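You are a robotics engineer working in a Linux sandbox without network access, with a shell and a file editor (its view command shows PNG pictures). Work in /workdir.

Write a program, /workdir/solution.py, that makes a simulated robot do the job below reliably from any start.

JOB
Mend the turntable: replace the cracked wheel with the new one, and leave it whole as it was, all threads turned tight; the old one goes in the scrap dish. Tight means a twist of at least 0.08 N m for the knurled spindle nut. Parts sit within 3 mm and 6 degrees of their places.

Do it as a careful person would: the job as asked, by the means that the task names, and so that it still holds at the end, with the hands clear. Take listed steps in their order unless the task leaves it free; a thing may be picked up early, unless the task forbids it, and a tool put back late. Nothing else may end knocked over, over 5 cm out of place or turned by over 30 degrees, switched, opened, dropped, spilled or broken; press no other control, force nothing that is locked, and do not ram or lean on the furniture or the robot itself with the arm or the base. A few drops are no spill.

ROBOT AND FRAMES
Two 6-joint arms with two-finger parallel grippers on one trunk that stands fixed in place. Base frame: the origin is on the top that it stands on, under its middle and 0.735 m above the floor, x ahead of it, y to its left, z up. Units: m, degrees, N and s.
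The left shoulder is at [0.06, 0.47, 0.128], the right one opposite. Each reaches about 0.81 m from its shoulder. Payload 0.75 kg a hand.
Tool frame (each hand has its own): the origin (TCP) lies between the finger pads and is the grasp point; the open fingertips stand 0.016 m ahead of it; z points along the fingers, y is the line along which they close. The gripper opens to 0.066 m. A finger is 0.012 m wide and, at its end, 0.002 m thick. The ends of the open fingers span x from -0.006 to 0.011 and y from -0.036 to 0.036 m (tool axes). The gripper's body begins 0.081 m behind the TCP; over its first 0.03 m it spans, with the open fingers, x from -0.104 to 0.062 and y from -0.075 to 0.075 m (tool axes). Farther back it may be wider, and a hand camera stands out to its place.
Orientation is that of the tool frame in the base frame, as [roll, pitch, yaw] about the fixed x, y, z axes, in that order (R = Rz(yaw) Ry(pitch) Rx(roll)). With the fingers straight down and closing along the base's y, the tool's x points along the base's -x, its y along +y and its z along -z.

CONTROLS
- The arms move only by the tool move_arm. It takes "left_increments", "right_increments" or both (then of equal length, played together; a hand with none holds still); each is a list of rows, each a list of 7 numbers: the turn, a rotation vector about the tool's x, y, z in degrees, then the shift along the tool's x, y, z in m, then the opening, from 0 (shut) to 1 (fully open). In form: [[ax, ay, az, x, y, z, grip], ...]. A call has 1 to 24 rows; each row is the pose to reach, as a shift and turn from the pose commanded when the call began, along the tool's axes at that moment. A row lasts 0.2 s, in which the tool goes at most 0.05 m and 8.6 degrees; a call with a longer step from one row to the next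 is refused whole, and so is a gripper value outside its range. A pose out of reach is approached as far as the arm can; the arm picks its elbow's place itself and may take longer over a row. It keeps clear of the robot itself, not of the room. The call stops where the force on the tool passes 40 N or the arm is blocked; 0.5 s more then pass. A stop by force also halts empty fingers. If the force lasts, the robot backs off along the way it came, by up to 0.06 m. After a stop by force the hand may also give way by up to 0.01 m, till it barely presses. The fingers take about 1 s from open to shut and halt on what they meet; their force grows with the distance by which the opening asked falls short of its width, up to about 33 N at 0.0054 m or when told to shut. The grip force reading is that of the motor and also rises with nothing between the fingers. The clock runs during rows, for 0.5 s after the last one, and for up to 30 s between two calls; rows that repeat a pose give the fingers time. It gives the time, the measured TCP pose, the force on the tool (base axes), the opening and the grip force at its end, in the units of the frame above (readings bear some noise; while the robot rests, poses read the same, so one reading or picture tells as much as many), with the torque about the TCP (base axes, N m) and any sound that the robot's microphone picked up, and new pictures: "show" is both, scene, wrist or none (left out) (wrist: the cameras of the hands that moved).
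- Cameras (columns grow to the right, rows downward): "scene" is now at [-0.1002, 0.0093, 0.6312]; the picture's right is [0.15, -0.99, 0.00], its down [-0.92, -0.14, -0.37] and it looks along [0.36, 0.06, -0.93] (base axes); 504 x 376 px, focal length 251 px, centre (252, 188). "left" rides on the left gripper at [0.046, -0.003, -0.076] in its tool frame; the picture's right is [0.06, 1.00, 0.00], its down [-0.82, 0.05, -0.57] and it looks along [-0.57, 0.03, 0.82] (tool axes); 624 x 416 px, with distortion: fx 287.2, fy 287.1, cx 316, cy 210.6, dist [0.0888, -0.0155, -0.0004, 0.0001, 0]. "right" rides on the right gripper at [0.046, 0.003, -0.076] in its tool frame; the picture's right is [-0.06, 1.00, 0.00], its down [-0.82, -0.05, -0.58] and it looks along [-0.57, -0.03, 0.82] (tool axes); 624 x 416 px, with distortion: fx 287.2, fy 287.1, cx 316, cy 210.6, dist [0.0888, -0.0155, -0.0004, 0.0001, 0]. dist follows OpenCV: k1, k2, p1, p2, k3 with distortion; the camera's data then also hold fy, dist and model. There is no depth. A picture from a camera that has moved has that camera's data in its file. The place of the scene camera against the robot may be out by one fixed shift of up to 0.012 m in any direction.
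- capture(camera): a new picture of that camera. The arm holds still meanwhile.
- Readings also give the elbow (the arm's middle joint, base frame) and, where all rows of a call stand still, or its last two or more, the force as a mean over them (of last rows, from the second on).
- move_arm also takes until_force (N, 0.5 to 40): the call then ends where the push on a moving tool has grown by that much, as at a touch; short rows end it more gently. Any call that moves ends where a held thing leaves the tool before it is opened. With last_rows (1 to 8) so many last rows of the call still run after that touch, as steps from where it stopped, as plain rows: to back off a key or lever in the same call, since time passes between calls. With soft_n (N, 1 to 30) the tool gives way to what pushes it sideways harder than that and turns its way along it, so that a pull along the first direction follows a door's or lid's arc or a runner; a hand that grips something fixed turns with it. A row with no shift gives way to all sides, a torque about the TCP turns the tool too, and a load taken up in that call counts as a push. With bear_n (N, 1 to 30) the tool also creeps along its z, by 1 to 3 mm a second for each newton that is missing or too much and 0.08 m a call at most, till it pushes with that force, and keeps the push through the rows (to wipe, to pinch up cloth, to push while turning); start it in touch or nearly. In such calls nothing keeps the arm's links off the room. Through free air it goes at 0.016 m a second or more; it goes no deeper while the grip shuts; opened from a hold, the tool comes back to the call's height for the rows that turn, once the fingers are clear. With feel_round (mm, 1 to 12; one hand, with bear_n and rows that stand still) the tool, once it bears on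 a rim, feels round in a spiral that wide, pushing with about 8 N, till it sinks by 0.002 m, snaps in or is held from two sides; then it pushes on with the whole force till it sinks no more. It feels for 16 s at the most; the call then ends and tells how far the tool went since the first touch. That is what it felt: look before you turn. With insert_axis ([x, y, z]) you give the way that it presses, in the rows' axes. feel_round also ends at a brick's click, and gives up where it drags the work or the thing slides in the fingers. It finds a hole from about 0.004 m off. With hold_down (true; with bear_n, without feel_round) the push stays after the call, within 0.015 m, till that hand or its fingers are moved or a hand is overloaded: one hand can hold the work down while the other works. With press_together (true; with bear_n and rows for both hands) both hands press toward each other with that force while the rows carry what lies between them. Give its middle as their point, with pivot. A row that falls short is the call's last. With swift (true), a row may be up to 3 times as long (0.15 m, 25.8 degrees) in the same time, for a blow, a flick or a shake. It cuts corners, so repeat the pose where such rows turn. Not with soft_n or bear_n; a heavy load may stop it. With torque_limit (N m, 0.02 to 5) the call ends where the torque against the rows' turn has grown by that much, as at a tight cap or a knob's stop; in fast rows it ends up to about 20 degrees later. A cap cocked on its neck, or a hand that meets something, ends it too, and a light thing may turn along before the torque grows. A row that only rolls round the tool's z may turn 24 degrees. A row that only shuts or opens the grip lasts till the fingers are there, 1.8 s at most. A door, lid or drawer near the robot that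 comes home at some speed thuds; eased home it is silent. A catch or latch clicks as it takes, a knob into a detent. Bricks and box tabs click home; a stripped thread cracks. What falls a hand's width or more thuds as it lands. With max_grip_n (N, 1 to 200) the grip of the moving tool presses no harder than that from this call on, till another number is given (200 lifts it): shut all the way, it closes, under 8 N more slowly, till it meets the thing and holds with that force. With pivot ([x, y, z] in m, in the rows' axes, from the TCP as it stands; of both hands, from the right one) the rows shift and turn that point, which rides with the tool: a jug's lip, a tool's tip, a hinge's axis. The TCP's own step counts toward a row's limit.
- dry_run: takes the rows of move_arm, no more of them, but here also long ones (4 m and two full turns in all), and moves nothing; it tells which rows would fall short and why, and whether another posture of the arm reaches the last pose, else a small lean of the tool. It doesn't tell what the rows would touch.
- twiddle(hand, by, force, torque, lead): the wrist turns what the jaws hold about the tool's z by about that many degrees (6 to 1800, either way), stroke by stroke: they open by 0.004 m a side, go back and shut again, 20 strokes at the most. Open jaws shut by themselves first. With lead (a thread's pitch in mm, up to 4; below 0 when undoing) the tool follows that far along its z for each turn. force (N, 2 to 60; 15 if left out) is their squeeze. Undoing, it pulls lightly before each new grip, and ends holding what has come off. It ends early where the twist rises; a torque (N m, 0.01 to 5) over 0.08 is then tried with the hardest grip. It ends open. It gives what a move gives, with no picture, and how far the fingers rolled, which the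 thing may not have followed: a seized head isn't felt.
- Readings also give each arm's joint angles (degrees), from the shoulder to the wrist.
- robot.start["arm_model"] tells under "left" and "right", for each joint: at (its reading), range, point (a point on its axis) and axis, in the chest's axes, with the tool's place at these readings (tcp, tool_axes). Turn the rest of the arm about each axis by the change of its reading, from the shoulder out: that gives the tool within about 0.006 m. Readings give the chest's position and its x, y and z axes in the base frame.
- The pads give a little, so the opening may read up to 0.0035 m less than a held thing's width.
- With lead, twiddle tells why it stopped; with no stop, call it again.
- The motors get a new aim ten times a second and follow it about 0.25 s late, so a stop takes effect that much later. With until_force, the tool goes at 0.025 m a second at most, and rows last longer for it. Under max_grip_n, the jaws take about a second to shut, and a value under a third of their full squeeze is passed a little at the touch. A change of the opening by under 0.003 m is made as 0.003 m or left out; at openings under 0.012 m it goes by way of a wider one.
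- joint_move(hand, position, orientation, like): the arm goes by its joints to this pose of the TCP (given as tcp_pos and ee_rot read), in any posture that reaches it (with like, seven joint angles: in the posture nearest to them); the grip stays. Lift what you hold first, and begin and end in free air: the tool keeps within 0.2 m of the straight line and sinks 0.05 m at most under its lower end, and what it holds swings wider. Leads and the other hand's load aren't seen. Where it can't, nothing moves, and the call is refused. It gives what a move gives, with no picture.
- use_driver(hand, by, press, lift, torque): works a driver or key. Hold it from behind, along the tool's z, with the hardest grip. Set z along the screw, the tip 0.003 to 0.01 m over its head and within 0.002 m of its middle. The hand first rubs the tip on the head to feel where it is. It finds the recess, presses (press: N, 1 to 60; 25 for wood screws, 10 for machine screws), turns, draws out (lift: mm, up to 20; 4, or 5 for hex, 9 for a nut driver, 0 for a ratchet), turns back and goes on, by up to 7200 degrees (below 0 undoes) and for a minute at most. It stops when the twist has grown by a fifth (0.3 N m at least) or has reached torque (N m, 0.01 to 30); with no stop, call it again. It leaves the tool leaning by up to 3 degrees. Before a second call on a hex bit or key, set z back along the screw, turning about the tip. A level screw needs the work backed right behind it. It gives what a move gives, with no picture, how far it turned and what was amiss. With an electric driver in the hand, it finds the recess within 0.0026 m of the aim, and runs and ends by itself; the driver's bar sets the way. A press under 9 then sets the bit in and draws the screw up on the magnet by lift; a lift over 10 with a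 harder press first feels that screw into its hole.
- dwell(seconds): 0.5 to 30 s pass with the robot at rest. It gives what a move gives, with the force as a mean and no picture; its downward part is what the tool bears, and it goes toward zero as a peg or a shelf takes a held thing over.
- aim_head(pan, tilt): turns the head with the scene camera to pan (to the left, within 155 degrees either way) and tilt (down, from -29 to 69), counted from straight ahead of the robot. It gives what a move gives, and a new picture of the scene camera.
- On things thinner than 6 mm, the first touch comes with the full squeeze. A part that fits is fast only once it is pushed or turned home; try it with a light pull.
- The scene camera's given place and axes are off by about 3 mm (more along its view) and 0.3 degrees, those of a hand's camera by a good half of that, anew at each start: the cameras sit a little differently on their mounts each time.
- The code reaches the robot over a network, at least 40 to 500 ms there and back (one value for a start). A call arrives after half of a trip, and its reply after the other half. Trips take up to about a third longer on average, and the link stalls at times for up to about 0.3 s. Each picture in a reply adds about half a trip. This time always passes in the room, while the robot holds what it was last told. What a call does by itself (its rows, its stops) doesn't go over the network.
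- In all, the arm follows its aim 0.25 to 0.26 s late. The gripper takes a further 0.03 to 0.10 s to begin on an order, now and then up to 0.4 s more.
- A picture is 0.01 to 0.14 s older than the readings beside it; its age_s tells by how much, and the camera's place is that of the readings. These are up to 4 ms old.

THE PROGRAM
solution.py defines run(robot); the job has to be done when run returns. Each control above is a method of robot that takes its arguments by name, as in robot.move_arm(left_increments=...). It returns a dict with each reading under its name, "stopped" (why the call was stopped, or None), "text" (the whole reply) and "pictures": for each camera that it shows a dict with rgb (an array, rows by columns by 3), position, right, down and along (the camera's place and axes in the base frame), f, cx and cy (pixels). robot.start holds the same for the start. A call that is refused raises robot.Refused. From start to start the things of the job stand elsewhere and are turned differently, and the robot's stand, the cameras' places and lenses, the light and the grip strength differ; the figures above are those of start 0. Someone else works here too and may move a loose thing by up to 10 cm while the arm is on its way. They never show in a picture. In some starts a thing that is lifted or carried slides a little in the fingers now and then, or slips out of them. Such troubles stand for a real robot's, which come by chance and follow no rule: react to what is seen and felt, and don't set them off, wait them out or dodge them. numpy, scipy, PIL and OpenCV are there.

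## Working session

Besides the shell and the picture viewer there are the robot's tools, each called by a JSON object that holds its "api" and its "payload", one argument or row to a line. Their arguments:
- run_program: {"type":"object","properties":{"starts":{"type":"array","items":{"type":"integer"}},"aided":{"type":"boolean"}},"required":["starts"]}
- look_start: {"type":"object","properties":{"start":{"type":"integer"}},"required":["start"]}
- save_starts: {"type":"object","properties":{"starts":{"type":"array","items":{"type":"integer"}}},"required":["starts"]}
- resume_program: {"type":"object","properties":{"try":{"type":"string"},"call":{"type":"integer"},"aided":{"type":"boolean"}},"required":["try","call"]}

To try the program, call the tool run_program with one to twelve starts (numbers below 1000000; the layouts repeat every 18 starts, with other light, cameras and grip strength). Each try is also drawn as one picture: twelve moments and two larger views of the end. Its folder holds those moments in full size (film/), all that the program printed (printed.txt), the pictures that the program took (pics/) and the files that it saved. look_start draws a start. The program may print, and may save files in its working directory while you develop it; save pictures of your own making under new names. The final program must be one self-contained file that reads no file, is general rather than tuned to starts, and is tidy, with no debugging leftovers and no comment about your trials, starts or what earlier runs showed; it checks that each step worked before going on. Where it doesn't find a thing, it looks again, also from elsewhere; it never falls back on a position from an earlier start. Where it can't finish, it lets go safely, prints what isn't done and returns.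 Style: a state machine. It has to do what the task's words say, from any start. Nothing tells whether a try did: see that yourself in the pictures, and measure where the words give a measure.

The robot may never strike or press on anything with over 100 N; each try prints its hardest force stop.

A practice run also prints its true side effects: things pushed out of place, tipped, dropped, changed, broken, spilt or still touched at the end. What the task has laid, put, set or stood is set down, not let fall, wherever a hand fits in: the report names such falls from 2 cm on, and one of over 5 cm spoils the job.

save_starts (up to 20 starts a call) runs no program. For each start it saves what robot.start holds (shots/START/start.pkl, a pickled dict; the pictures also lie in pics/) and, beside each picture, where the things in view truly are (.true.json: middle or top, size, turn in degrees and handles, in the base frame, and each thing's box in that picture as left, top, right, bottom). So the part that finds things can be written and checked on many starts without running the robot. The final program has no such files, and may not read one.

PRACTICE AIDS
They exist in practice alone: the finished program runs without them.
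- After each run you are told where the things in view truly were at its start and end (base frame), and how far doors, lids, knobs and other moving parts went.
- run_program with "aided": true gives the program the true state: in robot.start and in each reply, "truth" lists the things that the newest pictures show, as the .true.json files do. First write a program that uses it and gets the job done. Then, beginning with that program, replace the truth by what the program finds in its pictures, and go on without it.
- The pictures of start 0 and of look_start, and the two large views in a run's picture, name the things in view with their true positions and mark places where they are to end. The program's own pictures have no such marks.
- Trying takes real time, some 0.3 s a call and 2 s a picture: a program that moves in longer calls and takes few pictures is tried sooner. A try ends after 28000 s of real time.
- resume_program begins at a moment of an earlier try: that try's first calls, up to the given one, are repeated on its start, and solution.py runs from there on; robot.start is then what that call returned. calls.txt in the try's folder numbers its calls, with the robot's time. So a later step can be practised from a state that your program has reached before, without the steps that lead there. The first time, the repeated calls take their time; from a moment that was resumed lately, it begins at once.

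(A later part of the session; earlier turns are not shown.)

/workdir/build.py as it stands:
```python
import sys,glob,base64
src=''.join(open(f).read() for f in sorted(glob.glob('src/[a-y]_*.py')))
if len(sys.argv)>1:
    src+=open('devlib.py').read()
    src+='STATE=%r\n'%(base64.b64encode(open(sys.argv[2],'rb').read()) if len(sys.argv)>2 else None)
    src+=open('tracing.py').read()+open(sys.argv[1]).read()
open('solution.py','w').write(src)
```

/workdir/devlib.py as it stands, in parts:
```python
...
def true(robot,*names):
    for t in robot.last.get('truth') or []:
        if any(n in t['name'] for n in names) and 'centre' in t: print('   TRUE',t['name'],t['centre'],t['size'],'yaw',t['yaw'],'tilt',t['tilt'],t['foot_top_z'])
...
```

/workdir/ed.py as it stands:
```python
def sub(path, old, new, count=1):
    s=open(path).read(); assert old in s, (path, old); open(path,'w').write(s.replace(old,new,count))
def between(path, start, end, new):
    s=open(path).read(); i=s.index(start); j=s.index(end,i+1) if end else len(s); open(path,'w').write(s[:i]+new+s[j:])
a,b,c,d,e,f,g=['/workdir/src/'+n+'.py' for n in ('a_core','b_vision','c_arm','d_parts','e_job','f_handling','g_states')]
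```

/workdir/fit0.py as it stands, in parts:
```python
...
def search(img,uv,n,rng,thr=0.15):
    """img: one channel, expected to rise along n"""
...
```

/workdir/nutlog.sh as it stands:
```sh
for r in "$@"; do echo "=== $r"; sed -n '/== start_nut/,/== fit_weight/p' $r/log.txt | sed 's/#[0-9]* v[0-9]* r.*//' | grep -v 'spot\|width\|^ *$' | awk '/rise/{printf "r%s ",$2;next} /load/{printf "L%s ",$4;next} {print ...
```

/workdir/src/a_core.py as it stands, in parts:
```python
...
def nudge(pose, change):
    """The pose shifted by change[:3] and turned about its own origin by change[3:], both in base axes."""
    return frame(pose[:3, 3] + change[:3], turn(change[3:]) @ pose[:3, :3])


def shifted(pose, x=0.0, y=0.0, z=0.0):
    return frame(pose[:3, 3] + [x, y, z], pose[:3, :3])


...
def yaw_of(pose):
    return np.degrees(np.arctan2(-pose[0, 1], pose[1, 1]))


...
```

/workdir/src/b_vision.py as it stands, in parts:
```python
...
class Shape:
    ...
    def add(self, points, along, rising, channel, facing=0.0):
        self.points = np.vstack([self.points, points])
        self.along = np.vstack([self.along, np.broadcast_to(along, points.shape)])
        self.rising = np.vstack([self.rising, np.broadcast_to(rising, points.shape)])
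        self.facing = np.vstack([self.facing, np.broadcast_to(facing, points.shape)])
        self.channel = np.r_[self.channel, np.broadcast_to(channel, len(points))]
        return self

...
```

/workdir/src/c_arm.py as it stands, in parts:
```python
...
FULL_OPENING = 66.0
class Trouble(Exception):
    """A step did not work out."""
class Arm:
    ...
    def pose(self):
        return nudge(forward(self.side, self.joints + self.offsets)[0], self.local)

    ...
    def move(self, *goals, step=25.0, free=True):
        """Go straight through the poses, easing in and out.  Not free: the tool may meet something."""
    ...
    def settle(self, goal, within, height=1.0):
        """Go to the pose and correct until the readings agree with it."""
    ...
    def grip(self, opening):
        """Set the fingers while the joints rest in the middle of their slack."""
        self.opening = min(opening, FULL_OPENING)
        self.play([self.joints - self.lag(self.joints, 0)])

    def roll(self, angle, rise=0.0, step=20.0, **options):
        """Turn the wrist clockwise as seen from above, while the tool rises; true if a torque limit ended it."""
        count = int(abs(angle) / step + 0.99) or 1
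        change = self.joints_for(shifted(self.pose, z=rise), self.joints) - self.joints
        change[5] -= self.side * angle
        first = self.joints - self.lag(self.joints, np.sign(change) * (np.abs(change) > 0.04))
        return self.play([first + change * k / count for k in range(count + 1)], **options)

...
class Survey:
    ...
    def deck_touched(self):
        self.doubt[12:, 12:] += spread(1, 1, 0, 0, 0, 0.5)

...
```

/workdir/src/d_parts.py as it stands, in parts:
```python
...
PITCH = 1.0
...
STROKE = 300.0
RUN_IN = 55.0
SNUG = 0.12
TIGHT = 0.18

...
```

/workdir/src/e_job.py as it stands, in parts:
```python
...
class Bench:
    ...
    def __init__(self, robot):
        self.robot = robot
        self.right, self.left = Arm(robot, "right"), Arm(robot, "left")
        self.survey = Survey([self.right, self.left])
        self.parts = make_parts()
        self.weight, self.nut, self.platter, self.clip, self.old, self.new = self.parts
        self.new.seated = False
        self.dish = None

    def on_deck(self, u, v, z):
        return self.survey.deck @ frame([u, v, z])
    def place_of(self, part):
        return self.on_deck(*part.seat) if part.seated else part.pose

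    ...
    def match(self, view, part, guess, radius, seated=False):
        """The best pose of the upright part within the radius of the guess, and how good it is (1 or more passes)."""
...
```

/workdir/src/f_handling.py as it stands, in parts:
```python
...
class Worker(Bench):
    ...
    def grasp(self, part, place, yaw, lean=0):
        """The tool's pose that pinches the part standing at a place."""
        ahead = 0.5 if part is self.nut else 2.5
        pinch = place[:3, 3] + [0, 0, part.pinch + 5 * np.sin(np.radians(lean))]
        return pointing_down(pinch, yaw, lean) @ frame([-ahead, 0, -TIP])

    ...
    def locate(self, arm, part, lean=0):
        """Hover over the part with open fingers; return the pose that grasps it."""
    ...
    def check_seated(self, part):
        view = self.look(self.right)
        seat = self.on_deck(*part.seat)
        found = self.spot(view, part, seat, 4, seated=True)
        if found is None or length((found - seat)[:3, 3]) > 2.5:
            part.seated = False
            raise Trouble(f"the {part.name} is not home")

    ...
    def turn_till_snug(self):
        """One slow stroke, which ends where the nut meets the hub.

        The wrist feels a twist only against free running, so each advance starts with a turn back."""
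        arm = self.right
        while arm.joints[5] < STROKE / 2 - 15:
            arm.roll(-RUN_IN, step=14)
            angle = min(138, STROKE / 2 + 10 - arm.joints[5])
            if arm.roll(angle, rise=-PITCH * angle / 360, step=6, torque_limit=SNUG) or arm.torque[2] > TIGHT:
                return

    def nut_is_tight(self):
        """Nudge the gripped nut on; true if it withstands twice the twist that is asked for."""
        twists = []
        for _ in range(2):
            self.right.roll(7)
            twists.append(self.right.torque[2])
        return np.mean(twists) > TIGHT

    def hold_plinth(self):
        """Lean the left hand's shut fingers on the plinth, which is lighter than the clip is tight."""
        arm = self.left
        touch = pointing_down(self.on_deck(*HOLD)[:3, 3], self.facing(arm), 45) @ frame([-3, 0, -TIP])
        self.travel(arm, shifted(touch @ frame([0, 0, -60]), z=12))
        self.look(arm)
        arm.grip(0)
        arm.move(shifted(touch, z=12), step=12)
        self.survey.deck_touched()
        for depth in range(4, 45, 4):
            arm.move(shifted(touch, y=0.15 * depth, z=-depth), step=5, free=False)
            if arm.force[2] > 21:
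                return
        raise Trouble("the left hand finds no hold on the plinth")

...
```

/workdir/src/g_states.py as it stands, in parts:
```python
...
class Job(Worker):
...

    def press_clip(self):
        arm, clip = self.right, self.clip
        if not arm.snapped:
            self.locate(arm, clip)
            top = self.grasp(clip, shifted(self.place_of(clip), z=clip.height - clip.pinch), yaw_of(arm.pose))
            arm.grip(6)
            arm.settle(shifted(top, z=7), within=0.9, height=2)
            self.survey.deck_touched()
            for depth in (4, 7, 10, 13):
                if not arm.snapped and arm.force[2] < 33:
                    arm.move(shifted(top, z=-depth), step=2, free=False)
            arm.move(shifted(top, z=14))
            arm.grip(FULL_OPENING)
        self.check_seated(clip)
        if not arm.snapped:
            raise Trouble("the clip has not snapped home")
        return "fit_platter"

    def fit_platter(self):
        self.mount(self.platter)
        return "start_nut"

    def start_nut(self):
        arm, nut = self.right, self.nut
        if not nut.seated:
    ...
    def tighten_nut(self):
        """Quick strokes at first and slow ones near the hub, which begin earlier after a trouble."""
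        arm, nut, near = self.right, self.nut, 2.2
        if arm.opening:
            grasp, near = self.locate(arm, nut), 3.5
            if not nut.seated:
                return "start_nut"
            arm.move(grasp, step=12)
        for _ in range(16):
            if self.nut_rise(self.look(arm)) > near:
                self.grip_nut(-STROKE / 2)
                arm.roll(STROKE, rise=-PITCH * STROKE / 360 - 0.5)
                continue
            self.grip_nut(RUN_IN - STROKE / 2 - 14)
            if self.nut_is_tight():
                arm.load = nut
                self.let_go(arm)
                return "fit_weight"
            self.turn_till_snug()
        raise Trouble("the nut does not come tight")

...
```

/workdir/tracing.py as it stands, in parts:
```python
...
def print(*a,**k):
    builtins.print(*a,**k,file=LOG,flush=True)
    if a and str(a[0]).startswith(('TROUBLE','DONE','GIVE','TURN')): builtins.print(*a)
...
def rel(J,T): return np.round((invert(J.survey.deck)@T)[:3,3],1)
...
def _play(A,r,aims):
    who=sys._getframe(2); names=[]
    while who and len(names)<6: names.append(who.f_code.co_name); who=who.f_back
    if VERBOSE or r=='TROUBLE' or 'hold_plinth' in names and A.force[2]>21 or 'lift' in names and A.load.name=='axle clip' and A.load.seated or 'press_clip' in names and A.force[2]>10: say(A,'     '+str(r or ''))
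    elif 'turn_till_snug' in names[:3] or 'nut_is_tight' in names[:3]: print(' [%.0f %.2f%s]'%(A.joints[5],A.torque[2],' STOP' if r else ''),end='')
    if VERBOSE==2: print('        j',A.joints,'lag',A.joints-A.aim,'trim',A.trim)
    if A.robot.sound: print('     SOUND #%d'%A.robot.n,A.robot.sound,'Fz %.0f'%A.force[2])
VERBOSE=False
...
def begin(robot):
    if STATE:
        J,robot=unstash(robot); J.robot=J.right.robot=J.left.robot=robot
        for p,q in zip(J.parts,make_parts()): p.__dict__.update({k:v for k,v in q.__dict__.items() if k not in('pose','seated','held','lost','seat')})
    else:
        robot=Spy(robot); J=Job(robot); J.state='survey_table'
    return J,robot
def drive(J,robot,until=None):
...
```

View /workdir/runs/040_start321/film.png

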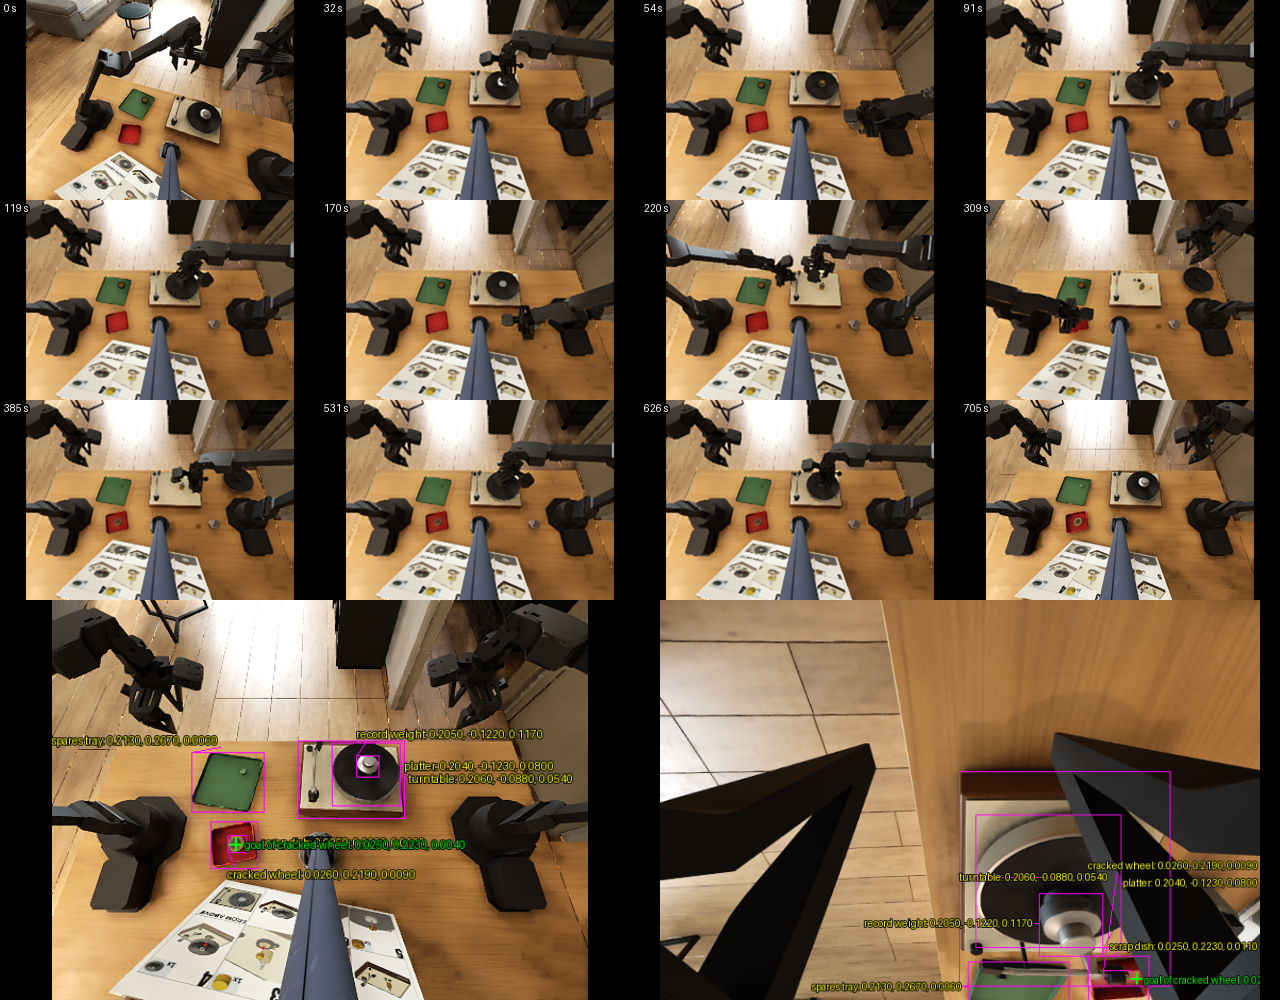

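```bash
cd /workdir && python3 - <<'EOF'
import glob,re
for r in sorted(glob.glob('/workdir/runs/039*')+glob.glob('/workdir/runs/040*')):
    out=[];v=None
    for l in open(r+'/log.txt'):
        m=re.search(r'#\d+ v(\d+)',l)
        if m: v=m.group(1)
        m=re.match(r'     spot axle clip ([\d.]+) ([\d.]+)',l)
        if m: out.append('v%s %s/%s'%(v,m.group(1),m.group(2)))
    print(r[-3:],*out,sep='  ')
EOF
```

```text
200  v29 0.90/1.00  v31 0.91/1.00  v34 0.88/0.63  v53 0.88/0.70  v56 0.87/1.00  v57 0.87/1.00
203  v29 0.89/1.00  v31 0.90/1.00  v34 0.80/0.67  v54 0.80/0.70  v57 0.86/1.00  v58 0.88/1.00
206  v28 0.91/1.00  v30 0.93/1.00  v33 0.78/0.80  v53 0.78/0.80  v56 0.89/1.00  v57 0.88/1.00
207  v29 0.93/1.00  v31 0.93/1.00  v34 0.80/0.83  v54 0.81/0.87  v57 0.91/1.00  v58 0.91/1.00
211  v29 0.91/1.00  v31 0.91/1.00  v34 0.82/0.77  v53 0.82/0.67  v56 0.85/1.00  v57 0.85/1.00
215  v29 0.92/1.00  v31 0.92/1.00  v34 0.82/0.70  v55 0.81/0.77  v58 0.85/1.00  v59 0.83/1.00
306  v28 0.93/1.00  v30 0.93/1.00  v33 0.85/0.77  v52 0.84/0.70  v55 0.91/1.00  v56 0.89/0.97
307  v29 0.92/1.00  v31 0.92/1.00  v34 0.85/0.77  v53 0.85/0.80  v56 0.81/0.90
309  v29 0.89/1.00  v31 0.88/0.93  v34 0.85/0.67  v54 0.84/0.77  v57 0.75/1.00  v58 0.79/1.00
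310  v29 0.92/1.00  v31 0.93/1.00  v34 0.75/0.73  v53 0.74/0.83  v56 0.77/0.47
312  v29 0.92/1.00  v31 0.93/1.00  v34 0.76/0.87  v54 0.78/0.90  v57 0.79/0.27
313  v28 0.91/1.00  v30 0.93/1.00  v33 0.84/0.80  v52 0.84/0.70  v55 0.74/0.77
316  v28 0.93/1.00  v30 0.92/1.00  v33 0.88/0.90  v52 0.87/0.80  v55 0.89/1.00  v56 0.90/1.00
317  v28 0.92/1.00  v30 0.93/0.97  v33 0.86/0.80  v52 0.86/0.87  v55 0.82/1.00  v56 0.83/1.00
318  v29 0.92/1.00  v31 0.91/1.00  v34 0.83/0.90  v53 0.84/0.87  v56 0.86/1.00  v57 0.88/1.00
320  v29 0.90/1.00  v31 0.93/1.00  v34 0.86/0.80  v53 0.83/0.80  v56 0.86/1.00  v57 0.86/1.00
321  v29 0.89/1.00  v31 0.90/1.00  v34 0.76/0.50  v55 0.77/0.43  v56 0.76/0.57  v59 0.84/1.00  v60 0.84/1.00  v61 0.84/1.00  v62 0.83/1.00
322  v28 0.92/1.00  v30 0.93/1.00  v33 0.81/0.90  v52 0.79/0.90  v55 0.89/1.00  v56 0.92/1.00
```

```bash
cd /workdir && python3 - <<'EOF'
from ed import *
between(g,"    def press_clip(self):","    def fit_platter",'''    def press_clip(self):
        """Press with the fingertips till the clip snaps, or harder than any clip takes."""
        arm, clip = self.right, self.clip
        self.locate(arm, clip)
        if not clip.seated:
            return "fit_clip"
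        if not arm.snapped:
            top = self.grasp(clip, shifted(self.place_of(clip), z=clip.height - clip.pinch), yaw_of(arm.pose))
            arm.grip(6)
            arm.settle(shifted(top, z=7), within=0.9, height=2)
            self.survey.deck_touched()
            for depth in range(4, 32, 3):
                arm.move(shifted(top, z=-depth), step=3, free=False)
                if arm.snapped or arm.force[2] > 33 or arm.pose[2, 3] < top[2, 3] - 6:
                    break
            home = arm.snapped or arm.force[2] > 33
            arm.move(shifted(top, z=14))
            arm.grip(FULL_OPENING)
            if not home:
                raise Trouble("the clip has not snapped home")
        self.check_seated(clip)
        return "fit_platter"

''')
between(f,"    def nut_is_tight(self):","    def hold_plinth",'''    def nut_is_tight(self):
        """Nudge the gripped nut on; true if the twist exceeds that of free running by TIGHT."""
        twists = []
        for _ in range(2):
            self.right.roll(7)
            twists.append(self.right.torque[2])
        return np.mean(twists) > np.median(self.free_twists) + TIGHT

''')
sub(f,"""            if arm.roll(angle, rise=-PITCH * angle / 360, step=6, torque_limit=SNUG) or arm.torque[2] > TIGHT:
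                return
""","""            stopped = arm.roll(angle, rise=-PITCH * angle / 360, step=6, torque_limit=SNUG)
            if stopped or arm.torque[2] > np.median(self.free_twists) + TIGHT:
                return
            self.free_twists.append(arm.torque[2])
""")
sub(g,"""                arm.roll(STROKE, rise=-PITCH * STROKE / 360 - 0.5)
""","""                arm.roll(STROKE, rise=-PITCH * STROKE / 360 - 0.5)
                self.free_twists.append(arm.torque[2])
""")
sub(e,"        self.dish = None\n","        self.dish = None\n        self.free_twists = [0.1]\n")
sub(d,"SNUG = 0.12\nTIGHT = 0.18","SNUG = 0.07\nTIGHT = 0.12")
sub('tracing.py',"'turn_till_snug' in names[:3] or","'turn_till_snug' in names[:3] or 'tighten_nut' in names[:3] and 'roll' in names[:2] or")
EOF
cat > e12.py <<'EOF'
def run(robot):
    J,robot=begin(robot); rng=np.random.default_rng(int(abs(robot.start['right_tcp_pos'][0])*1e4)+int(robot.start['pictures']['scene']['rgb'].sum())%1000); done=set()
    def jolt():
        a=rng.uniform(0,6.28); return rng.uniform(50,100)*np.array([np.cos(a),np.sin(a)])
    def hook(name,fn):
        f=getattr(Job,name)
        def g(self):
            if name not in done: done.add(name); d=jolt(); fn(d); print('TURN jolt',name,np.round(d))
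            return f(self)
        setattr(Job,name,g)
    def part(p):
        def fn(d): p.pose=shifted(p.pose,*d)
        return fn
    def dish(d): J.dish=shifted(J.dish,*d)
    def deck(d): J.survey.deck=nudge(J.survey.deck,np.r_[d,0,0,0,4])
    for n,fn in (('remove_weight',deck),('scrap_old_wheel',dish),('fetch_new_wheel',part(J.new)),('fit_platter',part(J.platter)),('start_nut',part(J.nut)),('fit_weight',part(J.weight))): hook(n,fn)
    drive(J,robot)
EOF
python3 build.py e12.py
```

```text
(no output)
```

{"api": "run_program", "payload": {
  "starts": [401,404,408,411,413,416]
}}

```text
start 401: the program ran to its end; ended at 715 s after 471 calls; force stops 1, the hardest at 40 N; side effects: none; picture: runs/041_start401/film.png
truly, at the start (base frame, m): turntable middle [0.186, -0.088, 0.054], turned 85.0 degrees; new wheel middle [0.247, 0.17, 0.017], turned 84.0 degrees; platter middle [0.183, -0.123, 0.08], turned 85.0 degrees; record weight middle [0.183, -0.123, 0.117], turned 85.0 degrees; turntable scrap top [0.042, 0.209, 0.004], turned 77.0 degrees; spares tray middle [0.216, 0.208, 0.006], turned 84.0 degrees; scrap dish middle [0.042, 0.209, 0.011], turned 77.0 degrees
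truly, at the end (base frame, m): turntable middle [0.186, -0.087, 0.054], turned 85.0 degrees; new wheel middle [0.232, -0.089, 0.064], turned 85.0 degrees; platter middle [0.183, -0.122, 0.08], turned 84.0 degrees; record weight middle [0.008, -0.284, 0.017], turned 85.0 degrees; axle clip middle [0.232, -0.089, 0.074], turned 9.0 degrees; knurled spindle nut middle [0.183, -0.121, 0.106], turned -33.0 degrees; cracked wheel middle [0.043, 0.203, 0.009], turned 85.0 degrees; turntable scrap top [0.042, 0.207, 0.004], turned 78.0 degrees; spares tray middle [0.215, 0.208, 0.006], turned 84.0 degrees; turntable leaflet middle [-0.198, -0.086, 0.133], turned 79.0 degrees; scrap dish middle [0.042, 0.207, 0.011], turned 78.0 degrees
TURN jolt remove_weight [-31.  40.]
TURN jolt scrap_old_wheel [  5. -64.]
TURN jolt fetch_new_wheel [ 45. -38.]
TURN jolt fit_platter [-29. -94.]
TURN jolt start_nut [ 49. -38.]
TROUBLE #416 tighten_nut the right arm was stopped in row 24 (right hand): the force on the tool passed its limit at 40 N (the readings are from after the 
TURN jolt fit_weight [-81. -28.]
TROUBLE #439 fit_weight the record weight is not to be found
TROUBLE #447 fit_weight the record weight is not to be found
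TROUBLE #455 fit_weight the record weight is not to be found
TROUBLE #463 fit_weight the record weight is not to be found
TROUBLE #471 fit_weight the record weight is not to be found
GIVE UP

start 404: the program ran to its end; ended at 749 s after 445 calls; force stops 0; side effects: none; picture: runs/041_start404/film.png
truly, at the start (base frame, m): turntable middle [0.197, -0.088, 0.054], turned 93.0 degrees; new wheel middle [0.227, 0.156, 0.017], turned 90.0 degrees; platter middle [0.198, -0.123, 0.08], turned 93.0 degrees; record weight middle [0.198, -0.123, 0.117], turned 93.0 degrees; turntable scrap top [0.034, 0.197, 0.004], turned 93.0 degrees; spares tray middle [0.192, 0.191, 0.006], turned 90.0 degrees; scrap dish middle [0.034, 0.197, 0.011], turned 93.0 degrees
truly, at the end (base frame, m): turntable middle [0.196, -0.09, 0.054], turned 93.0 degrees; new wheel middle [0.242, -0.086, 0.064], turned 89.0 degrees; platter middle [0.198, -0.125, 0.08], turned 93.0 degrees; record weight middle [0.199, -0.125, 0.117], turned 89.0 degrees; axle clip middle [0.242, -0.086, 0.074], turned 17.0 degrees; cracked wheel middle [0.034, 0.197, 0.009], turned 94.0 degrees; turntable scrap top [0.034, 0.196, 0.004], turned 93.0 degrees; spares tray middle [0.192, 0.191, 0.006], turned 90.0 degrees; scrap dish middle [0.034, 0.196, 0.011], turned 93.0 degrees
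TURN jolt remove_weight [-16. -56.]
TURN jolt scrap_old_wheel [ 31. -50.]
TURN jolt fetch_new_wheel [ 52. -85.]
TURN jolt fit_platter [-58.  65.]
TURN jolt start_nut [-44. -67.]
TURN jolt fit_weight [96.  3.]
DONE

start 408: the program ran to its end; ended at 724 s after 464 calls; force stops 0; side effects: none; picture: runs/041_start408/film.png
truly, at the start (base frame, m): turntable middle [0.206, -0.15, 0.054], turned 76.0 degrees; new wheel middle [0.262, 0.154, 0.017], turned 95.0 degrees; platter middle [0.198, -0.184, 0.08], turned 76.0 degrees; record weight middle [0.198, -0.184, 0.117], turned 76.0 degrees; turntable scrap top [0.013, 0.187, 0.004], turned 79.0 degrees; spares tray middle [0.224, 0.186, 0.006], turned 95.0 degrees
truly, at the end (base frame, m): turntable middle [0.204, -0.156, 0.054], turned 76.0 degrees; new wheel middle [0.25, -0.166, 0.064], turned 94.0 degrees; platter middle [0.195, -0.19, 0.08], turned 76.0 degrees; record weight middle [0.196, -0.189, 0.117], turned 76.0 degrees; axle clip middle [0.25, -0.165, 0.074], turned -1.0 degrees; cracked wheel middle [0.012, 0.187, 0.009], turned 76.0 degrees; turntable scrap top [0.013, 0.186, 0.004], turned 79.0 degrees; spares tray middle [0.224, 0.186, 0.006], turned 95.0 degrees; scrap dish middle [0.013, 0.186, 0.011], turned 79.0 degrees
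TURN jolt remove_weight [-37.  89.]
TURN jolt scrap_old_wheel [ 9. 58.]
TURN jolt fetch_new_wheel [32. 56.]
TURN jolt fit_platter [-44.  63.]
TURN jolt start_nut [ 59. -62.]
TURN jolt fit_weight [-45.  57.]
DONE

start 411: the program ran to its end; ended at 771 s after 472 calls; force stops 0; side effects: none; picture: runs/041_start411/film.png
truly, at the start (base frame, m): turntable middle [0.208, -0.082, 0.054], turned 89.0 degrees; new wheel middle [0.242, 0.226, 0.017], turned 81.0 degrees; platter middle [0.207, -0.117, 0.08], turned 89.0 degrees; record weight middle [0.207, -0.117, 0.117], turned 89.0 degrees; turntable scrap top [0.025, 0.224, 0.004], turned 103.0 degrees; spares tray middle [0.213, 0.267, 0.006], turned 81.0 degrees; scrap dish middle [0.025, 0.224, 0.011], turned 103.0 degrees
truly, at the end (base frame, m): turntable middle [0.206, -0.087, 0.054], turned 88.0 degrees; new wheel middle [0.252, -0.087, 0.064], turned 80.0 degrees; platter middle [0.205, -0.122, 0.08], turned 88.0 degrees; record weight middle [0.01, -0.287, 0.017], turned 89.0 degrees; axle clip middle [0.252, -0.087, 0.074], turned 10.0 degrees; knurled spindle nut middle [0.204, -0.122, 0.106], turned -35.0 degrees; cracked wheel middle [0.024, 0.221, 0.009], turned 84.0 degrees; turntable scrap top [0.025, 0.222, 0.004], turned 103.0 degrees; spares tray middle [0.213, 0.266, 0.006], turned 81.0 degrees; scrap dish middle [0.025, 0.222, 0.011], turned 103.0 degrees; turntable leaflet middle [-0.198, 0.046, 0.133], turned 79.0 degrees
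TURN jolt remove_weight [ 71. -58.]
TURN jolt scrap_old_wheel [ 47. -19.]
TURN jolt fetch_new_wheel [-11.  97.]
TURN jolt fit_platter [-58. -25.]
TURN jolt start_nut [ 51. -29.]
TURN jolt fit_weight [-40. -68.]
TROUBLE #440 fit_weight the record weight is not to be found
TROUBLE #448 fit_weight the record weight is not to be found
TROUBLE #456 fit_weight the record weight is not to be found
TROUBLE #464 fit_weight the record weight is not to be found
TROUBLE #472 fit_weight the record weight is not to be found
GIVE UP

start 413: the program ran to its end; ended at 431 s after 243 calls; force stops 0; side effects: turntable base is still touched; picture: runs/041_start413/film.png
truly, at the start (base frame, m): turntable middle [0.207, -0.165, 0.054], turned 104.0 degrees; new wheel middle [0.239, 0.166, 0.017], turned 95.0 degrees; platter middle [0.216, -0.199, 0.08], turned 104.0 degrees; record weight middle [0.216, -0.199, 0.117], turned 104.0 degrees; turntable scrap top [0.022, 0.199, 0.004], turned 108.0 degrees; spares tray middle [0.201, 0.198, 0.006], turned 95.0 degrees
truly, at the end (base frame, m): turntable middle [0.204, -0.171, 0.054], turned 103.0 degrees; new wheel middle [0.239, 0.166, 0.017], turned 95.0 degrees; platter middle [0.272, -0.472, 0.02], turned 102.0 degrees; record weight middle [0.006, -0.283, 0.017], turned 105.0 degrees; axle clip middle [0.249, -0.159, 0.074], turned 103.0 degrees; knurled spindle nut middle [-0.001, -0.2, 0.006], turned -124.0 degrees; cracked wheel middle [0.249, -0.159, 0.064], turned 103.0 degrees; turntable scrap top [0.022, 0.199, 0.004], turned 108.0 degrees; spares tray middle [0.201, 0.198, 0.006], turned 95.0 degrees; scrap dish middle [0.022, 0.199, 0.011], turned 108.0 degrees; turntable leaflet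 middle [-0.195, -0.089, 0.133], turned 94.0 degrees
TURN jolt remove_weight [-18. -61.]
TROUBLE #147 remove_clip the left hand finds no hold on the plinth
TROUBLE #171 remove_clip the left hand finds no hold on the plinth
TROUBLE #195 remove_clip the left hand finds no hold on the plinth
TROUBLE #219 remove_clip the left hand finds no hold on the plinth
TROUBLE #243 remove_clip the left hand finds no hold on the plinth
GIVE UP

start 416: the program ran to its end; ended at 765 s after 486 calls; force stops 0; side effects: none; picture: runs/041_start416/film.png
truly, at the start (base frame, m): turntable middle [0.192, -0.041, 0.054], turned 83.0 degrees; new wheel middle [0.248, 0.254, 0.017], turned 93.0 degrees; platter middle [0.188, -0.076, 0.08], turned 83.0 degrees; record weight middle [0.188, -0.076, 0.117], turned 83.0 degrees; turntable scrap top [0.031, 0.213, 0.004], turned 87.0 degrees; spares tray middle [0.211, 0.287, 0.006], turned 93.0 degrees; scrap dish middle [0.031, 0.213, 0.011], turned 87.0 degrees
truly, at the end (base frame, m): turntable middle [0.19, -0.048, 0.054], turned 82.0 degrees; new wheel middle [0.237, -0.052, 0.064], turned 93.0 degrees; platter middle [0.185, -0.082, 0.08], turned 82.0 degrees; record weight middle [0.045, -0.241, 0.017], turned 83.0 degrees; axle clip middle [0.236, -0.052, 0.074], turned 5.0 degrees; knurled spindle nut middle [0.185, -0.082, 0.106], turned -44.0 degrees; cracked wheel middle [0.032, 0.212, 0.009], turned 82.0 degrees; turntable scrap top [0.031, 0.213, 0.004], turned 87.0 degrees; spares tray middle [0.211, 0.287, 0.006], turned 93.0 degrees; turntable leaflet middle [-0.184, 0.007, 0.133], turned 95.0 degrees; scrap dish middle [0.031, 0.213, 0.011], turned 87.0 degrees
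TURN jolt remove_weight [ -4. -61.]
TURN jolt scrap_old_wheel [25. 48.]
TURN jolt fetch_new_wheel [23. 77.]
TURN jolt fit_platter [ 86. -28.]
TURN jolt start_nut [-17.  93.]
TURN jolt fit_weight [-52. -15.]
TROUBLE #454 fit_weight the record weight is not to be found
TROUBLE #462 fit_weight the record weight is not to be found
TROUBLE #470 fit_weight the record weight is not to be found
TROUBLE #478 fit_weight the record weight is not to be found
TROUBLE #486 fit_weight the record weight is not to be found
GIVE UP
```

```bash
cd /workdir; sed -n '/== remove_clip/,$p' runs/041_start413/log.txt | cut -c1-170 | head -24; echo; sed -n '/== remove_weight/,/== undo_nut/p;/== start_nut/,/== tighten/p;/== fit_weight/,$p' runs/041_start416/log.txt | cut -c1-170 | head -60; bash nutlog.sh runs/041_start401
```

```text
== remove_clip 206s stash 130
  #132 v30 r 0.88 [ 0.3  0.9 -0.9 -0.1  0.3 -0.1] deck [ 208.6 -202.5]
     spot axle clip 0.91 1.00 ([245.8, -156.0, 67.4], [37.1, -46.6, 67.4])
  #134 v31 l 0.72 [-1.  -3.2  1.1 -0.2  0.1 -0.2] deck [ 209. -203.]
TROUBLE #147 remove_clip the left hand finds no hold on the plinth
== remove_clip 259s stash 154
  #156 v32 r 0.89 [ 0.  -0.1  0.2  0.  -0.1  0. ] deck [ 208.9 -202.9]
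     spot axle clip 0.91 1.00 ([246.1, -156.3, 67.6], [37.2, -46.6, 67.6])
  #158 v33 l 0.76 [-0.1  0.3 -0.4  0.  -0.  -0.1] deck [ 208.8 -202.9] TRIM [ 0.14 -0.11  0.03 -1.12  0.14  1.08]
TROUBLE #171 remove_clip the left hand finds no hold on the plinth
== remove_clip 305s stash 178
  #180 v34 r 0.86 [-0.  -0.  -0.1 -0.1  0.   0. ] deck [ 208.7 -203. ]
     spot axle clip 0.91 1.00 ([245.9, -156.4, 67.6], [37.1, -46.6, 67.6])
  #182 v35 l 0.78 [ 0.2 -0.1 -0.1  0.1  0.   0. ] deck [ 208.7 -202.9]
TROUBLE #195 remove_clip the left hand finds no hold on the plinth
== remove_clip 350s stash 202
  #204 v36 r 0.87 [ 0.   0.   0.2  0.1  0.1 -0. ] deck [ 208.6 -203. ]
     spot axle clip 0.91 1.00 ([245.7, -156.4, 67.4], [37.1, -46.6, 67.4])
  #206 v37 l 0.78 [-0.3  0.  -0.1 -0.1  0.  -0. ] deck [ 208.6 -202.9] TRIM [ 0.12 -0.18  0.04 -1.48  0.14  1.57]
TROUBLE #219 remove_clip the left hand finds no hold on the plinth
== remove_clip 396s stash 226
  #228 v38 r 0.88 [ 0.   0.1 -0.   0.  -0.  -0. ] deck [ 208.7 -203.1]
     spot axle clip 0.91 1.00 ([245.8, -156.5, 67.5], [37.1, -46.6, 67.5])
  #230 v39 l 0.71 [ 0.6  0.2  0.9  0.2 -0.1  0. ] deck [ 208.7 -203.3]

== remove_weight 32s stash 15
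TURN jolt remove_weight [ -4. -61.]
  #17 v5 r 0.05/0.11/0.90 [0.2 0.3 0.3 0.  0.  0. ] deck [186.6 -74.7]
     spot record weight 0.95 0.83 ([186.6, -75.0, 101.1], [-0.3, -0.0, 101.1])
  #19 v6 r 0.84 [ 2.9 -0.6 -0.1  0.1 -0.   0.4] deck [187.4 -75.7]
     spot record weight 0.91 0.86 ([187.5, -75.9, 101.0], [-0.2, -0.1, 101.0])
     width 28.9 #23 yaw 83 lean 0 grip 29.1
  #26 v7 r 0.99 [-0.2 -0.2  0.1 -0.2  0.  -0. ] deck [187.4 -75.6]
     load record weight 0.74 [-0.8 -0.1  0.1 -0.   0. ] at [ 1.9 -0.1 36.5]
  #29 v8 r
     load record weight 0.63 [-0.3 -0.1  0.6  0.  -0. ] at [ 1.6 -0.2 37.1]
     lowered 1.2 [ 4.1 -2.8 19.4]
  #36 v9 r
     spot record weight 0.82 0.87 ([-0.4, -279.9, 1.3], [-225.5, 161.7, 1.3])
== undo_nut 61s stash 36
== start_nut 535s stash 342
TURN jolt start_nut [-17.  93.]
  #345 v67 r
     spot spindle nut 0.17 0.00 None
  #347 v68 r
     spot spindle nut 0.23 0.20 None
  #349 v69 r
     spot spindle nut 0.67 0.74 ([-1.8, -194.3, 1.0], [-138.6, 175.3, 1.0])
     width 20.9 #353 yaw 82 lean 0 grip 29.2
  #356 v70 r
     load spindle nut 0.71 [ 0.8 -0.  -1.2  0.   0. ] at [ 1.9 -0.  17. ]
  #360 v71 r 0.83 [ 0.3  0.3  0.  -0.   0.  -0. ] deck [189.6 -79.4]
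     load spindle nut 0.64 [-0.2 -0.   0.3 -0.  -0. ] at [ 1.7 -0.1 17.2]
     on #363 [0.  0.  6.6] [0.  2.5 9.5]
     lowered 1.6 [ 0.8  6.  14.7]
  #366 v72 r 0.83 [-0.1  0.3 -0.1  0.1 -0.2 -0.1] deck [189.8 -79.7]
  #368 v73 r 0.86 [ 0.3  0.6 -0.3  0.2  0.1  0.2] deck [189.6 -80. ]
     rise 5.74 0.71 0.79
== tighten_nut 581s stash 369
 [-109 -0.01] [-102 0.20] [-97 0.32]== fit_weight 720s stash 451
TURN jolt fit_weight [-52. -15.]
  #454 v82 r
     spot record weight 0.12 0.00 None
TROUBLE #454 fit_weight the record weight is not to be found
== fit_weight 736s stash 460
  #462 v83 r
     spot record weight 0.10 0.00 None
TROUBLE #462 fit_weight the record weight is not to be found
== fit_weight 745s stash 468
  #470 v84 r
     spot record weight 0.11 0.00 None
TROUBLE #470 fit_weight the record weight is not to be found
== fit_weight 754s stash 476
  #478 v85 r
     spot record weight 0.11 0.00 None
TROUBLE #478 fit_weight the record weight is not to be found
== fit_weight 763s stash 484
  #486 v86 r
     spot record weight 0.11 0.00 None
TROUBLE #486 fit_weight the record weight is not to be found
GIVE UP
=== runs/041_start401
== start_nut 462s stash 311
TURN jolt start_nut [ 49. -38.]
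L0.72 L0.61      on #330 [0.   0.   6.51] [ 1.9  4.3 10.5]
     lowered 1.5 [ 4.2  7.1 16.9]
r5.58 == tighten_nut 499s stash 336
r5.47  [-149 0.04] [150 0.12]  
r4.84  [-150 0.03] [150 0.10]  
r3.64  [-150 -0.02] [150 0.10]  
r2.85  [-149 0.01] [151 0.10]  
r2.00  [-109 0.01] [-102 0.09] [-95 0.12] [-150 -0.02] [-12 -0.02] [-67 0.02] [71 0.03] [17 -0.06] [154 0.14]  
r1.35  [-109 -0.02] [-102 0.10] [-96 0.02] [-150 -0.10] [-12 0.01] [-67 -0.03] [71 0.01] [16 -0.03] [154 0.09]  
r0.99  [-109 -0.01] [-102 0.11] [-95 0.05] [-150 -0.05] [-12 0.00] [-66 -0.02] [34 -0.15 STOP]  
r0.83  [-110 -0.02] [-104 0.23] [-98 0.14] [-153 -0.07]#416 655s      TROUBLE r p [ 179.65 -133.85  121.27] yaw 90.7 z [ 0.15 -1.29] w 0.0 F [-0.6 -2.4  0.3] Tz 0.0
TROUBLE #416 tighten_nut the right arm was stopped in row 24 (right hand): the force on the tool passed its limit at 40 N (the readings are from after the 
== tighten_nut 662s stash 422
r0.69  [-108 -0.09] [-102 0.27] [-96 0.17]== fit_weight 676s stash 436
```

```bash
cd /workdir && for r in runs/039* runs/04[01]*; do echo -n "${r: -3} "; sed -n '/== remove_clip/,/== remove_old/p' $r/log.txt | grep ' l p \[' | head -1 | cut -c1-150; echo; done | grep -v '^$'
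```

```text
200 #145 255s       l p [257.99  64.7   69.55] yaw -97.1 z [ -4.11 -42.42] w 0.0 F [-1.5  1.6 23.9] Tz -0.11
203 #140 240s       l p [244.08  18.87  69.05] yaw -94.5 z [ -2.43 -43.06] w 0.0 F [-7.2  8.3 24.5] Tz 0.44
206 #144 266s       l p [243.15  25.2   70.34] yaw -87.2 z [  2.61 -42.67] w 0.0 F [ 1.2 -0.3 21.6] Tz -0.05
207 #161 264s       l p [233.2   -3.45  69.75] yaw -92.3 z [ -0.97 -43.28] w 0.0 F [ 1.2 -1.3 24.4] Tz -0.45
211 #150 231s       l p [245.66 -17.04  70.45] yaw -91.9 z [ -0.67 -43.  ] w 0.0 F [ 0.6 -1.9 23.3] Tz 0.09
215 #144 237s       l p [222.1  -53.1   69.12] yaw -77.0 z [ 10.12 -43.11] w 0.0 F [-1.5 12.2 23.7] Tz -0.28
306 #153 284s       l p [223.13  -8.32  69.8 ] yaw -78.9 z [  8.45 -42.44] w 0.0 F [-2.1  3.4 23.4] Tz 0.26
307 #144 263s       l p [265.75 -18.74  69.49] yaw -97.3 z [ -4.4  -42.57] w 0.0 F [ 7.1 -8.1 22. ] Tz -0.44
309 #153 256s       l p [278.06  31.28  69.58] yaw -99.4 z [ -6.34 -42.07] w 0.0 F [-6.5  4.8 21.1] Tz 0.32
310 #141 238s       l p [238.36  10.71  69.18] yaw -91.2 z [ -0.51 -42.97] w 0.0 F [-3.   3.9 23.4] Tz 0.45
312 #152 254s       l p [217.2  -85.5   68.89] yaw -90.5 z [  0.12 -43.01] w 0.0 F [ 1.3 -0.3 24.5] Tz 0.13
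313 #150 229s       l p [244.32  34.19  70.7 ] yaw -89.9 z [  0.67 -42.73] w 0.0 F [-3.2  4.7 21.4] Tz 0.2
316 #136 253s       l p [300.59  23.47  70.12] yaw -95.9 z [ -3.03 -42.66] w 0.0 F [ 2.9 -2.  24.7] Tz -0.15
317 #138 240s       l p [226.7    0.66  69.99] yaw -77.2 z [  9.95 -43.11] w 0.0 F [-7.4  3.8 24.3] Tz 0.43
318 #146 236s       l p [285.88 -56.75  69.69] yaw -104.5 z [ -9.43 -41.55] w 0.0 F [ 8.5 -9.9 22.5] Tz -0.32
320 #150 267s       l p [235.3   25.02  70.21] yaw -90.6 z [  0.15 -43.01] w 0.0 F [-4.4  5.6 23.3] Tz 0.27
321 #150 227s       l p [251.09  27.98  71.89] yaw -90.5 z [  0.11 -42.92] w 0.0 F [-1.4  2.3 23.5] Tz 0.08
322 #144 301s       l p [245.49 -14.98  70.19] yaw -80.1 z [  7.88 -42.46] w 0.0 F [-3.3  3.9 21.2] Tz 0.05
401 #143 223s       l p [239.88  21.48  69.58] yaw -94.2 z [ -2.48 -42.54] w 0.0 F [ 0.3  1.9 22.1] Tz -0.3
404 #147 250s       l p [245.61  24.35  69.47] yaw -87.3 z [  2.79 -42.81] w 0.0 F [ 0.4 -0.3 22.6] Tz 0.04
408 #155 247s       l p [283.3  -55.67  69.81] yaw -104.0 z [ -9.3  -41.63] w 0.0 F [ 7.1 -8.9 22.5] Tz -0.36
411 #149 251s       l p [259.24  27.09  70.39] yaw -92.7 z [ -1.5  -42.65] w 0.0 F [-1.7  3.9 21.2] Tz -0.14
413 
416 #158 258s       l p [258.36  61.89  69.1 ] yaw -96.9 z [ -3.87 -42.42] w 0.0 F [ 4.  -0.9 23.4] Tz -0.39
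```

```bash
cd /workdir && cat > e9.py <<'EOF'
def run(robot):
    global VERBOSE
    J,robot=begin(robot); J.locate(J.right,J.clip); VERBOSE=True
    try: J.hold_plinth()
    except Trouble as e: print('TROUBLE',e)
    print('TURN',J.left.joints,J.left.aim,rel(J,J.left.pose)); robot.capture(camera='left'); robot.capture(camera='scene')
EOF
python3 build.py e9.py runs/041_start413/state130.pkl; python3 - <<'EOF'
import json,glob
for s in range(18):
    for f in glob.glob(f'/workdir/shots/{s}/pics/*.true.json'):
        d=json.load(open(f)); d=d if isinstance(d,list) else d.get('things',d)
        t=[t for t in d if 'leaflet' in t['name']]
        if t: print(s,{k:v for k,v in t[0].items() if k not in('name','box')}); break
EOF
```

```text
(no output)
```

{"api": "resume_program", "payload": {
  "try": "041_start413",
  "call": 130
}}

```text
start 413: the program ran to its end; ended at 246 s after 18 calls; force stops 0; side effects: turntable base is still touched; picture: runs/042_start413/film.png
truly, at the start (base frame, m): turntable middle [0.207, -0.165, 0.054], turned 104.0 degrees; new wheel middle [0.239, 0.166, 0.017], turned 95.0 degrees; platter middle [0.216, -0.199, 0.08], turned 104.0 degrees; record weight middle [0.216, -0.199, 0.117], turned 104.0 degrees; turntable scrap top [0.022, 0.199, 0.004], turned 108.0 degrees; spares tray middle [0.201, 0.198, 0.006], turned 95.0 degrees
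truly, at the end (base frame, m): turntable middle [0.204, -0.171, 0.054], turned 103.0 degrees; new wheel middle [0.239, 0.166, 0.017], turned 95.0 degrees; platter middle [0.272, -0.472, 0.02], turned 102.0 degrees; record weight middle [0.006, -0.283, 0.017], turned 105.0 degrees; axle clip middle [0.249, -0.159, 0.074], turned 103.0 degrees; knurled spindle nut middle [-0.001, -0.2, 0.006], turned -124.0 degrees; cracked wheel middle [0.249, -0.159, 0.064], turned 103.0 degrees; turntable scrap top [0.022, 0.199, 0.004], turned 108.0 degrees; spares tray middle [0.201, 0.198, 0.006], turned 95.0 degrees; scrap dish middle [0.022, 0.199, 0.011], turned 108.0 degrees; turntable leaflet middle [-0.195, -0.089, 0.133], turned 94.0 degrees
TURN [ 72.25  21.45 108.68  74.97   2.28 -80.21] [ 72.1   24.95 110.23  77.02   2.45 -82.68] [146.  -49.6  68.3]
```

```bash
cd /workdir && cut -c1-150 runs/042_start413/log.txt; python3 - <<'EOF'
import json,glob
f=glob.glob('/workdir/shots/0/pics/*.true.json'); print(f)
for g in f:
    d=json.load(open(g)); d=d if isinstance(d,list) else d.get('things',d); print([t['name'] for t in d])
EOF
ls runs/042_start413/pics | tail -5
```

```text
  #132 v0 r 0.88 [ 0.2  0.5 -0.6 -0.1  0.3 -0. ] deck [ 208.4 -202.5]
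     spot axle clip 0.92 1.00 ([245.6, -156.0, 67.4], [37.1, -46.6, 67.4])
#133 217s       l p [210.18  -2.3  120.16] yaw -77.1 z [  9.33 -39.54] w 66.1 F [ 1.8 -2.3  7.1] Tz -0.1
  #134 v1 l 0.69 [-1.7 -3.   1.3 -0.2  0.  -0.3] deck [ 208.8 -203. ]
#135 218s       l p [208.04  -4.55 120.27] yaw -77.2 z [  8.93 -39.43] w 0.0 F [-1.9  4.4 -5.9] Tz 0.07
#136 220s       l p [219.9  -44.61  78.79] yaw -77.1 z [  8.9  -39.45] w 0.0 F [-5.8 13.4  4.1] Tz -0.19
#137 222s       l p [220.57 -46.29  69.99] yaw -76.9 z [  9.32 -40.36] w 0.0 F [ 3.  -2.2  9.7] Tz -0.23
#138 223s       l p [221.82 -46.46  70.12] yaw -76.5 z [  9.99 -40.67] w 0.0 F [ 6.6 -1.6 10.3] Tz -0.12
#139 225s       l p [220.3  -47.16  69.98] yaw -76.8 z [  9.75 -40.85] w 0.0 F [ 2.4  0.3 12.5] Tz -0.07
#140 227s       l p [223.35 -47.24  69.81] yaw -76.3 z [ 10.33 -41.24] w 0.0 F [ 3.8  1.9 14.2] Tz -0.15
#141 229s       l p [221.84 -48.    69.52] yaw -76.6 z [ 10.04 -41.46] w 0.0 F [ 6.   2.9 15.2] Tz -0.22
#142 233s       l p [222.58 -47.96  69.35] yaw -76.6 z [ 10.05 -41.8 ] w 0.0 F [ 5.5  2.9 18.9] Tz -0.45
#143 235s       l p [221.29 -48.56  68.91] yaw -76.8 z [ 10.11 -41.89] w 0.0 F [ 4.   4.9 15.8] Tz -0.32
#144 238s       l p [223.88 -48.63  68.72] yaw -76.4 z [ 10.32 -42.06] w 0.0 F [ 1.7  6.4 19.4] Tz -0.33
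#145 242s       l p [223.65 -49.52  68.51] yaw -76.4 z [ 10.48 -42.27] w 0.0 F [ 2.8  5.6 15. ] Tz 0.06
#146 245s       l p [224.48 -49.67  68.3 ] yaw -76.5 z [ 10.38 -42.58] w 0.0 F [ 1.   7.  22.1] Tz -0.41
TURN [ 72.25  21.45 108.68  74.97   2.28 -80.21] [ 72.1   24.95 110.23  77.02   2.45 -82.68] [146.  -49.6  68.3]
['/workdir/shots/0/pics/000_scene.true.json', '/workdir/shots/0/pics/000_right.true.json', '/workdir/shots/0/pics/000_left.true.json']
['turntable', 'new wheel', 'platter', 'record weight', 'turntable scrap', 'spares tray']
['turntable', 'new wheel', 'platter', 'record weight', 'turntable scrap', 'spares tray']
['turntable', 'new wheel', 'platter', 'record weight', 'turntable scrap', 'spares tray']
162_left.png
178_left.json
178_left.png
179_scene.json
179_scene.png
```

```bash
cd /workdir && for r in runs/039* runs/04[01]*; do echo -n "${r: -3}: "; sed -n '/== remove_clip/,/== remove_old/p' $r/log.txt | grep ' r p \[' | sed 's/.*p \[ *\([-0-9.]*\) *\([-0-9.]*\) *\([-0-9.]*\) *\].*F \[ *[-0-9.]* *[-0-9.]* *\([-0-9.]*\) *\].*/\3(\4)/' | tr '\n' ' '; echo; done; python3 -c "
import cv2,numpy as np
a=cv2.imread('runs/042_start413/pics/179_scene.png'); b=cv2.imread('runs/042_start413/pics/178_left.png'); b=cv2.resize(b,(564,376)); cv2.imwrite('v/a.png',np.hstack([a,b]))"
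```

```text
200: 90.19(-5.8) 100.97(-9.4) 
203: 92.6(-6.4) 103.61(-8.7) 
206: 89.15(-9.5) 100.26(-9.7) 
207: 89.81(-8.9) 101.88(-9.8) 
211: 89.06(-8.7) 100.9(-9.9) 
215: 89.94(-8.6) 102.79(-9.1) 
306: 85.35(-13.8) 85.45(-17.6) 93.45(-9.4) 101.26(-8.5) 
307: 91.21(-6.6) 101.43(-10.) 
309: 91.93(-8.9) 103.97(-6.7) 
310: 90.01(-10.1) 101.33(-10.7) 
312: 90.15(-9.4) 102.62(-9.) 
313: 91.83(-9.8) 103.01(-9.4) 
316: 88.42(-7.8) 100.51(-9.1) 
317: 90.52(-10.) 101.86(-9.4) 
318: 88.37(-9.) 100.33(-7.6) 
320: 90.7(-8.2) 102.54(-7.8) 
321: 90.32(-6.4) 102.54(-8.8) 
322: 86.33(-14.2) 92.84(-10.4) 102.96(-10.) 
401: 91.04(-8.1) 102.81(-9.2) 
404: 90.89(-10.2) 102.51(-9.) 
408: 85.36(-17.6) 85.46(-22.7) 85.87(-24.3) 94.07(-9.6) 101.51(-8.6) 
411: 91.99(-7.3) 103.75(-8.9) 
413: 
416: 89.76(-7.4) 101.(-9.) 
```

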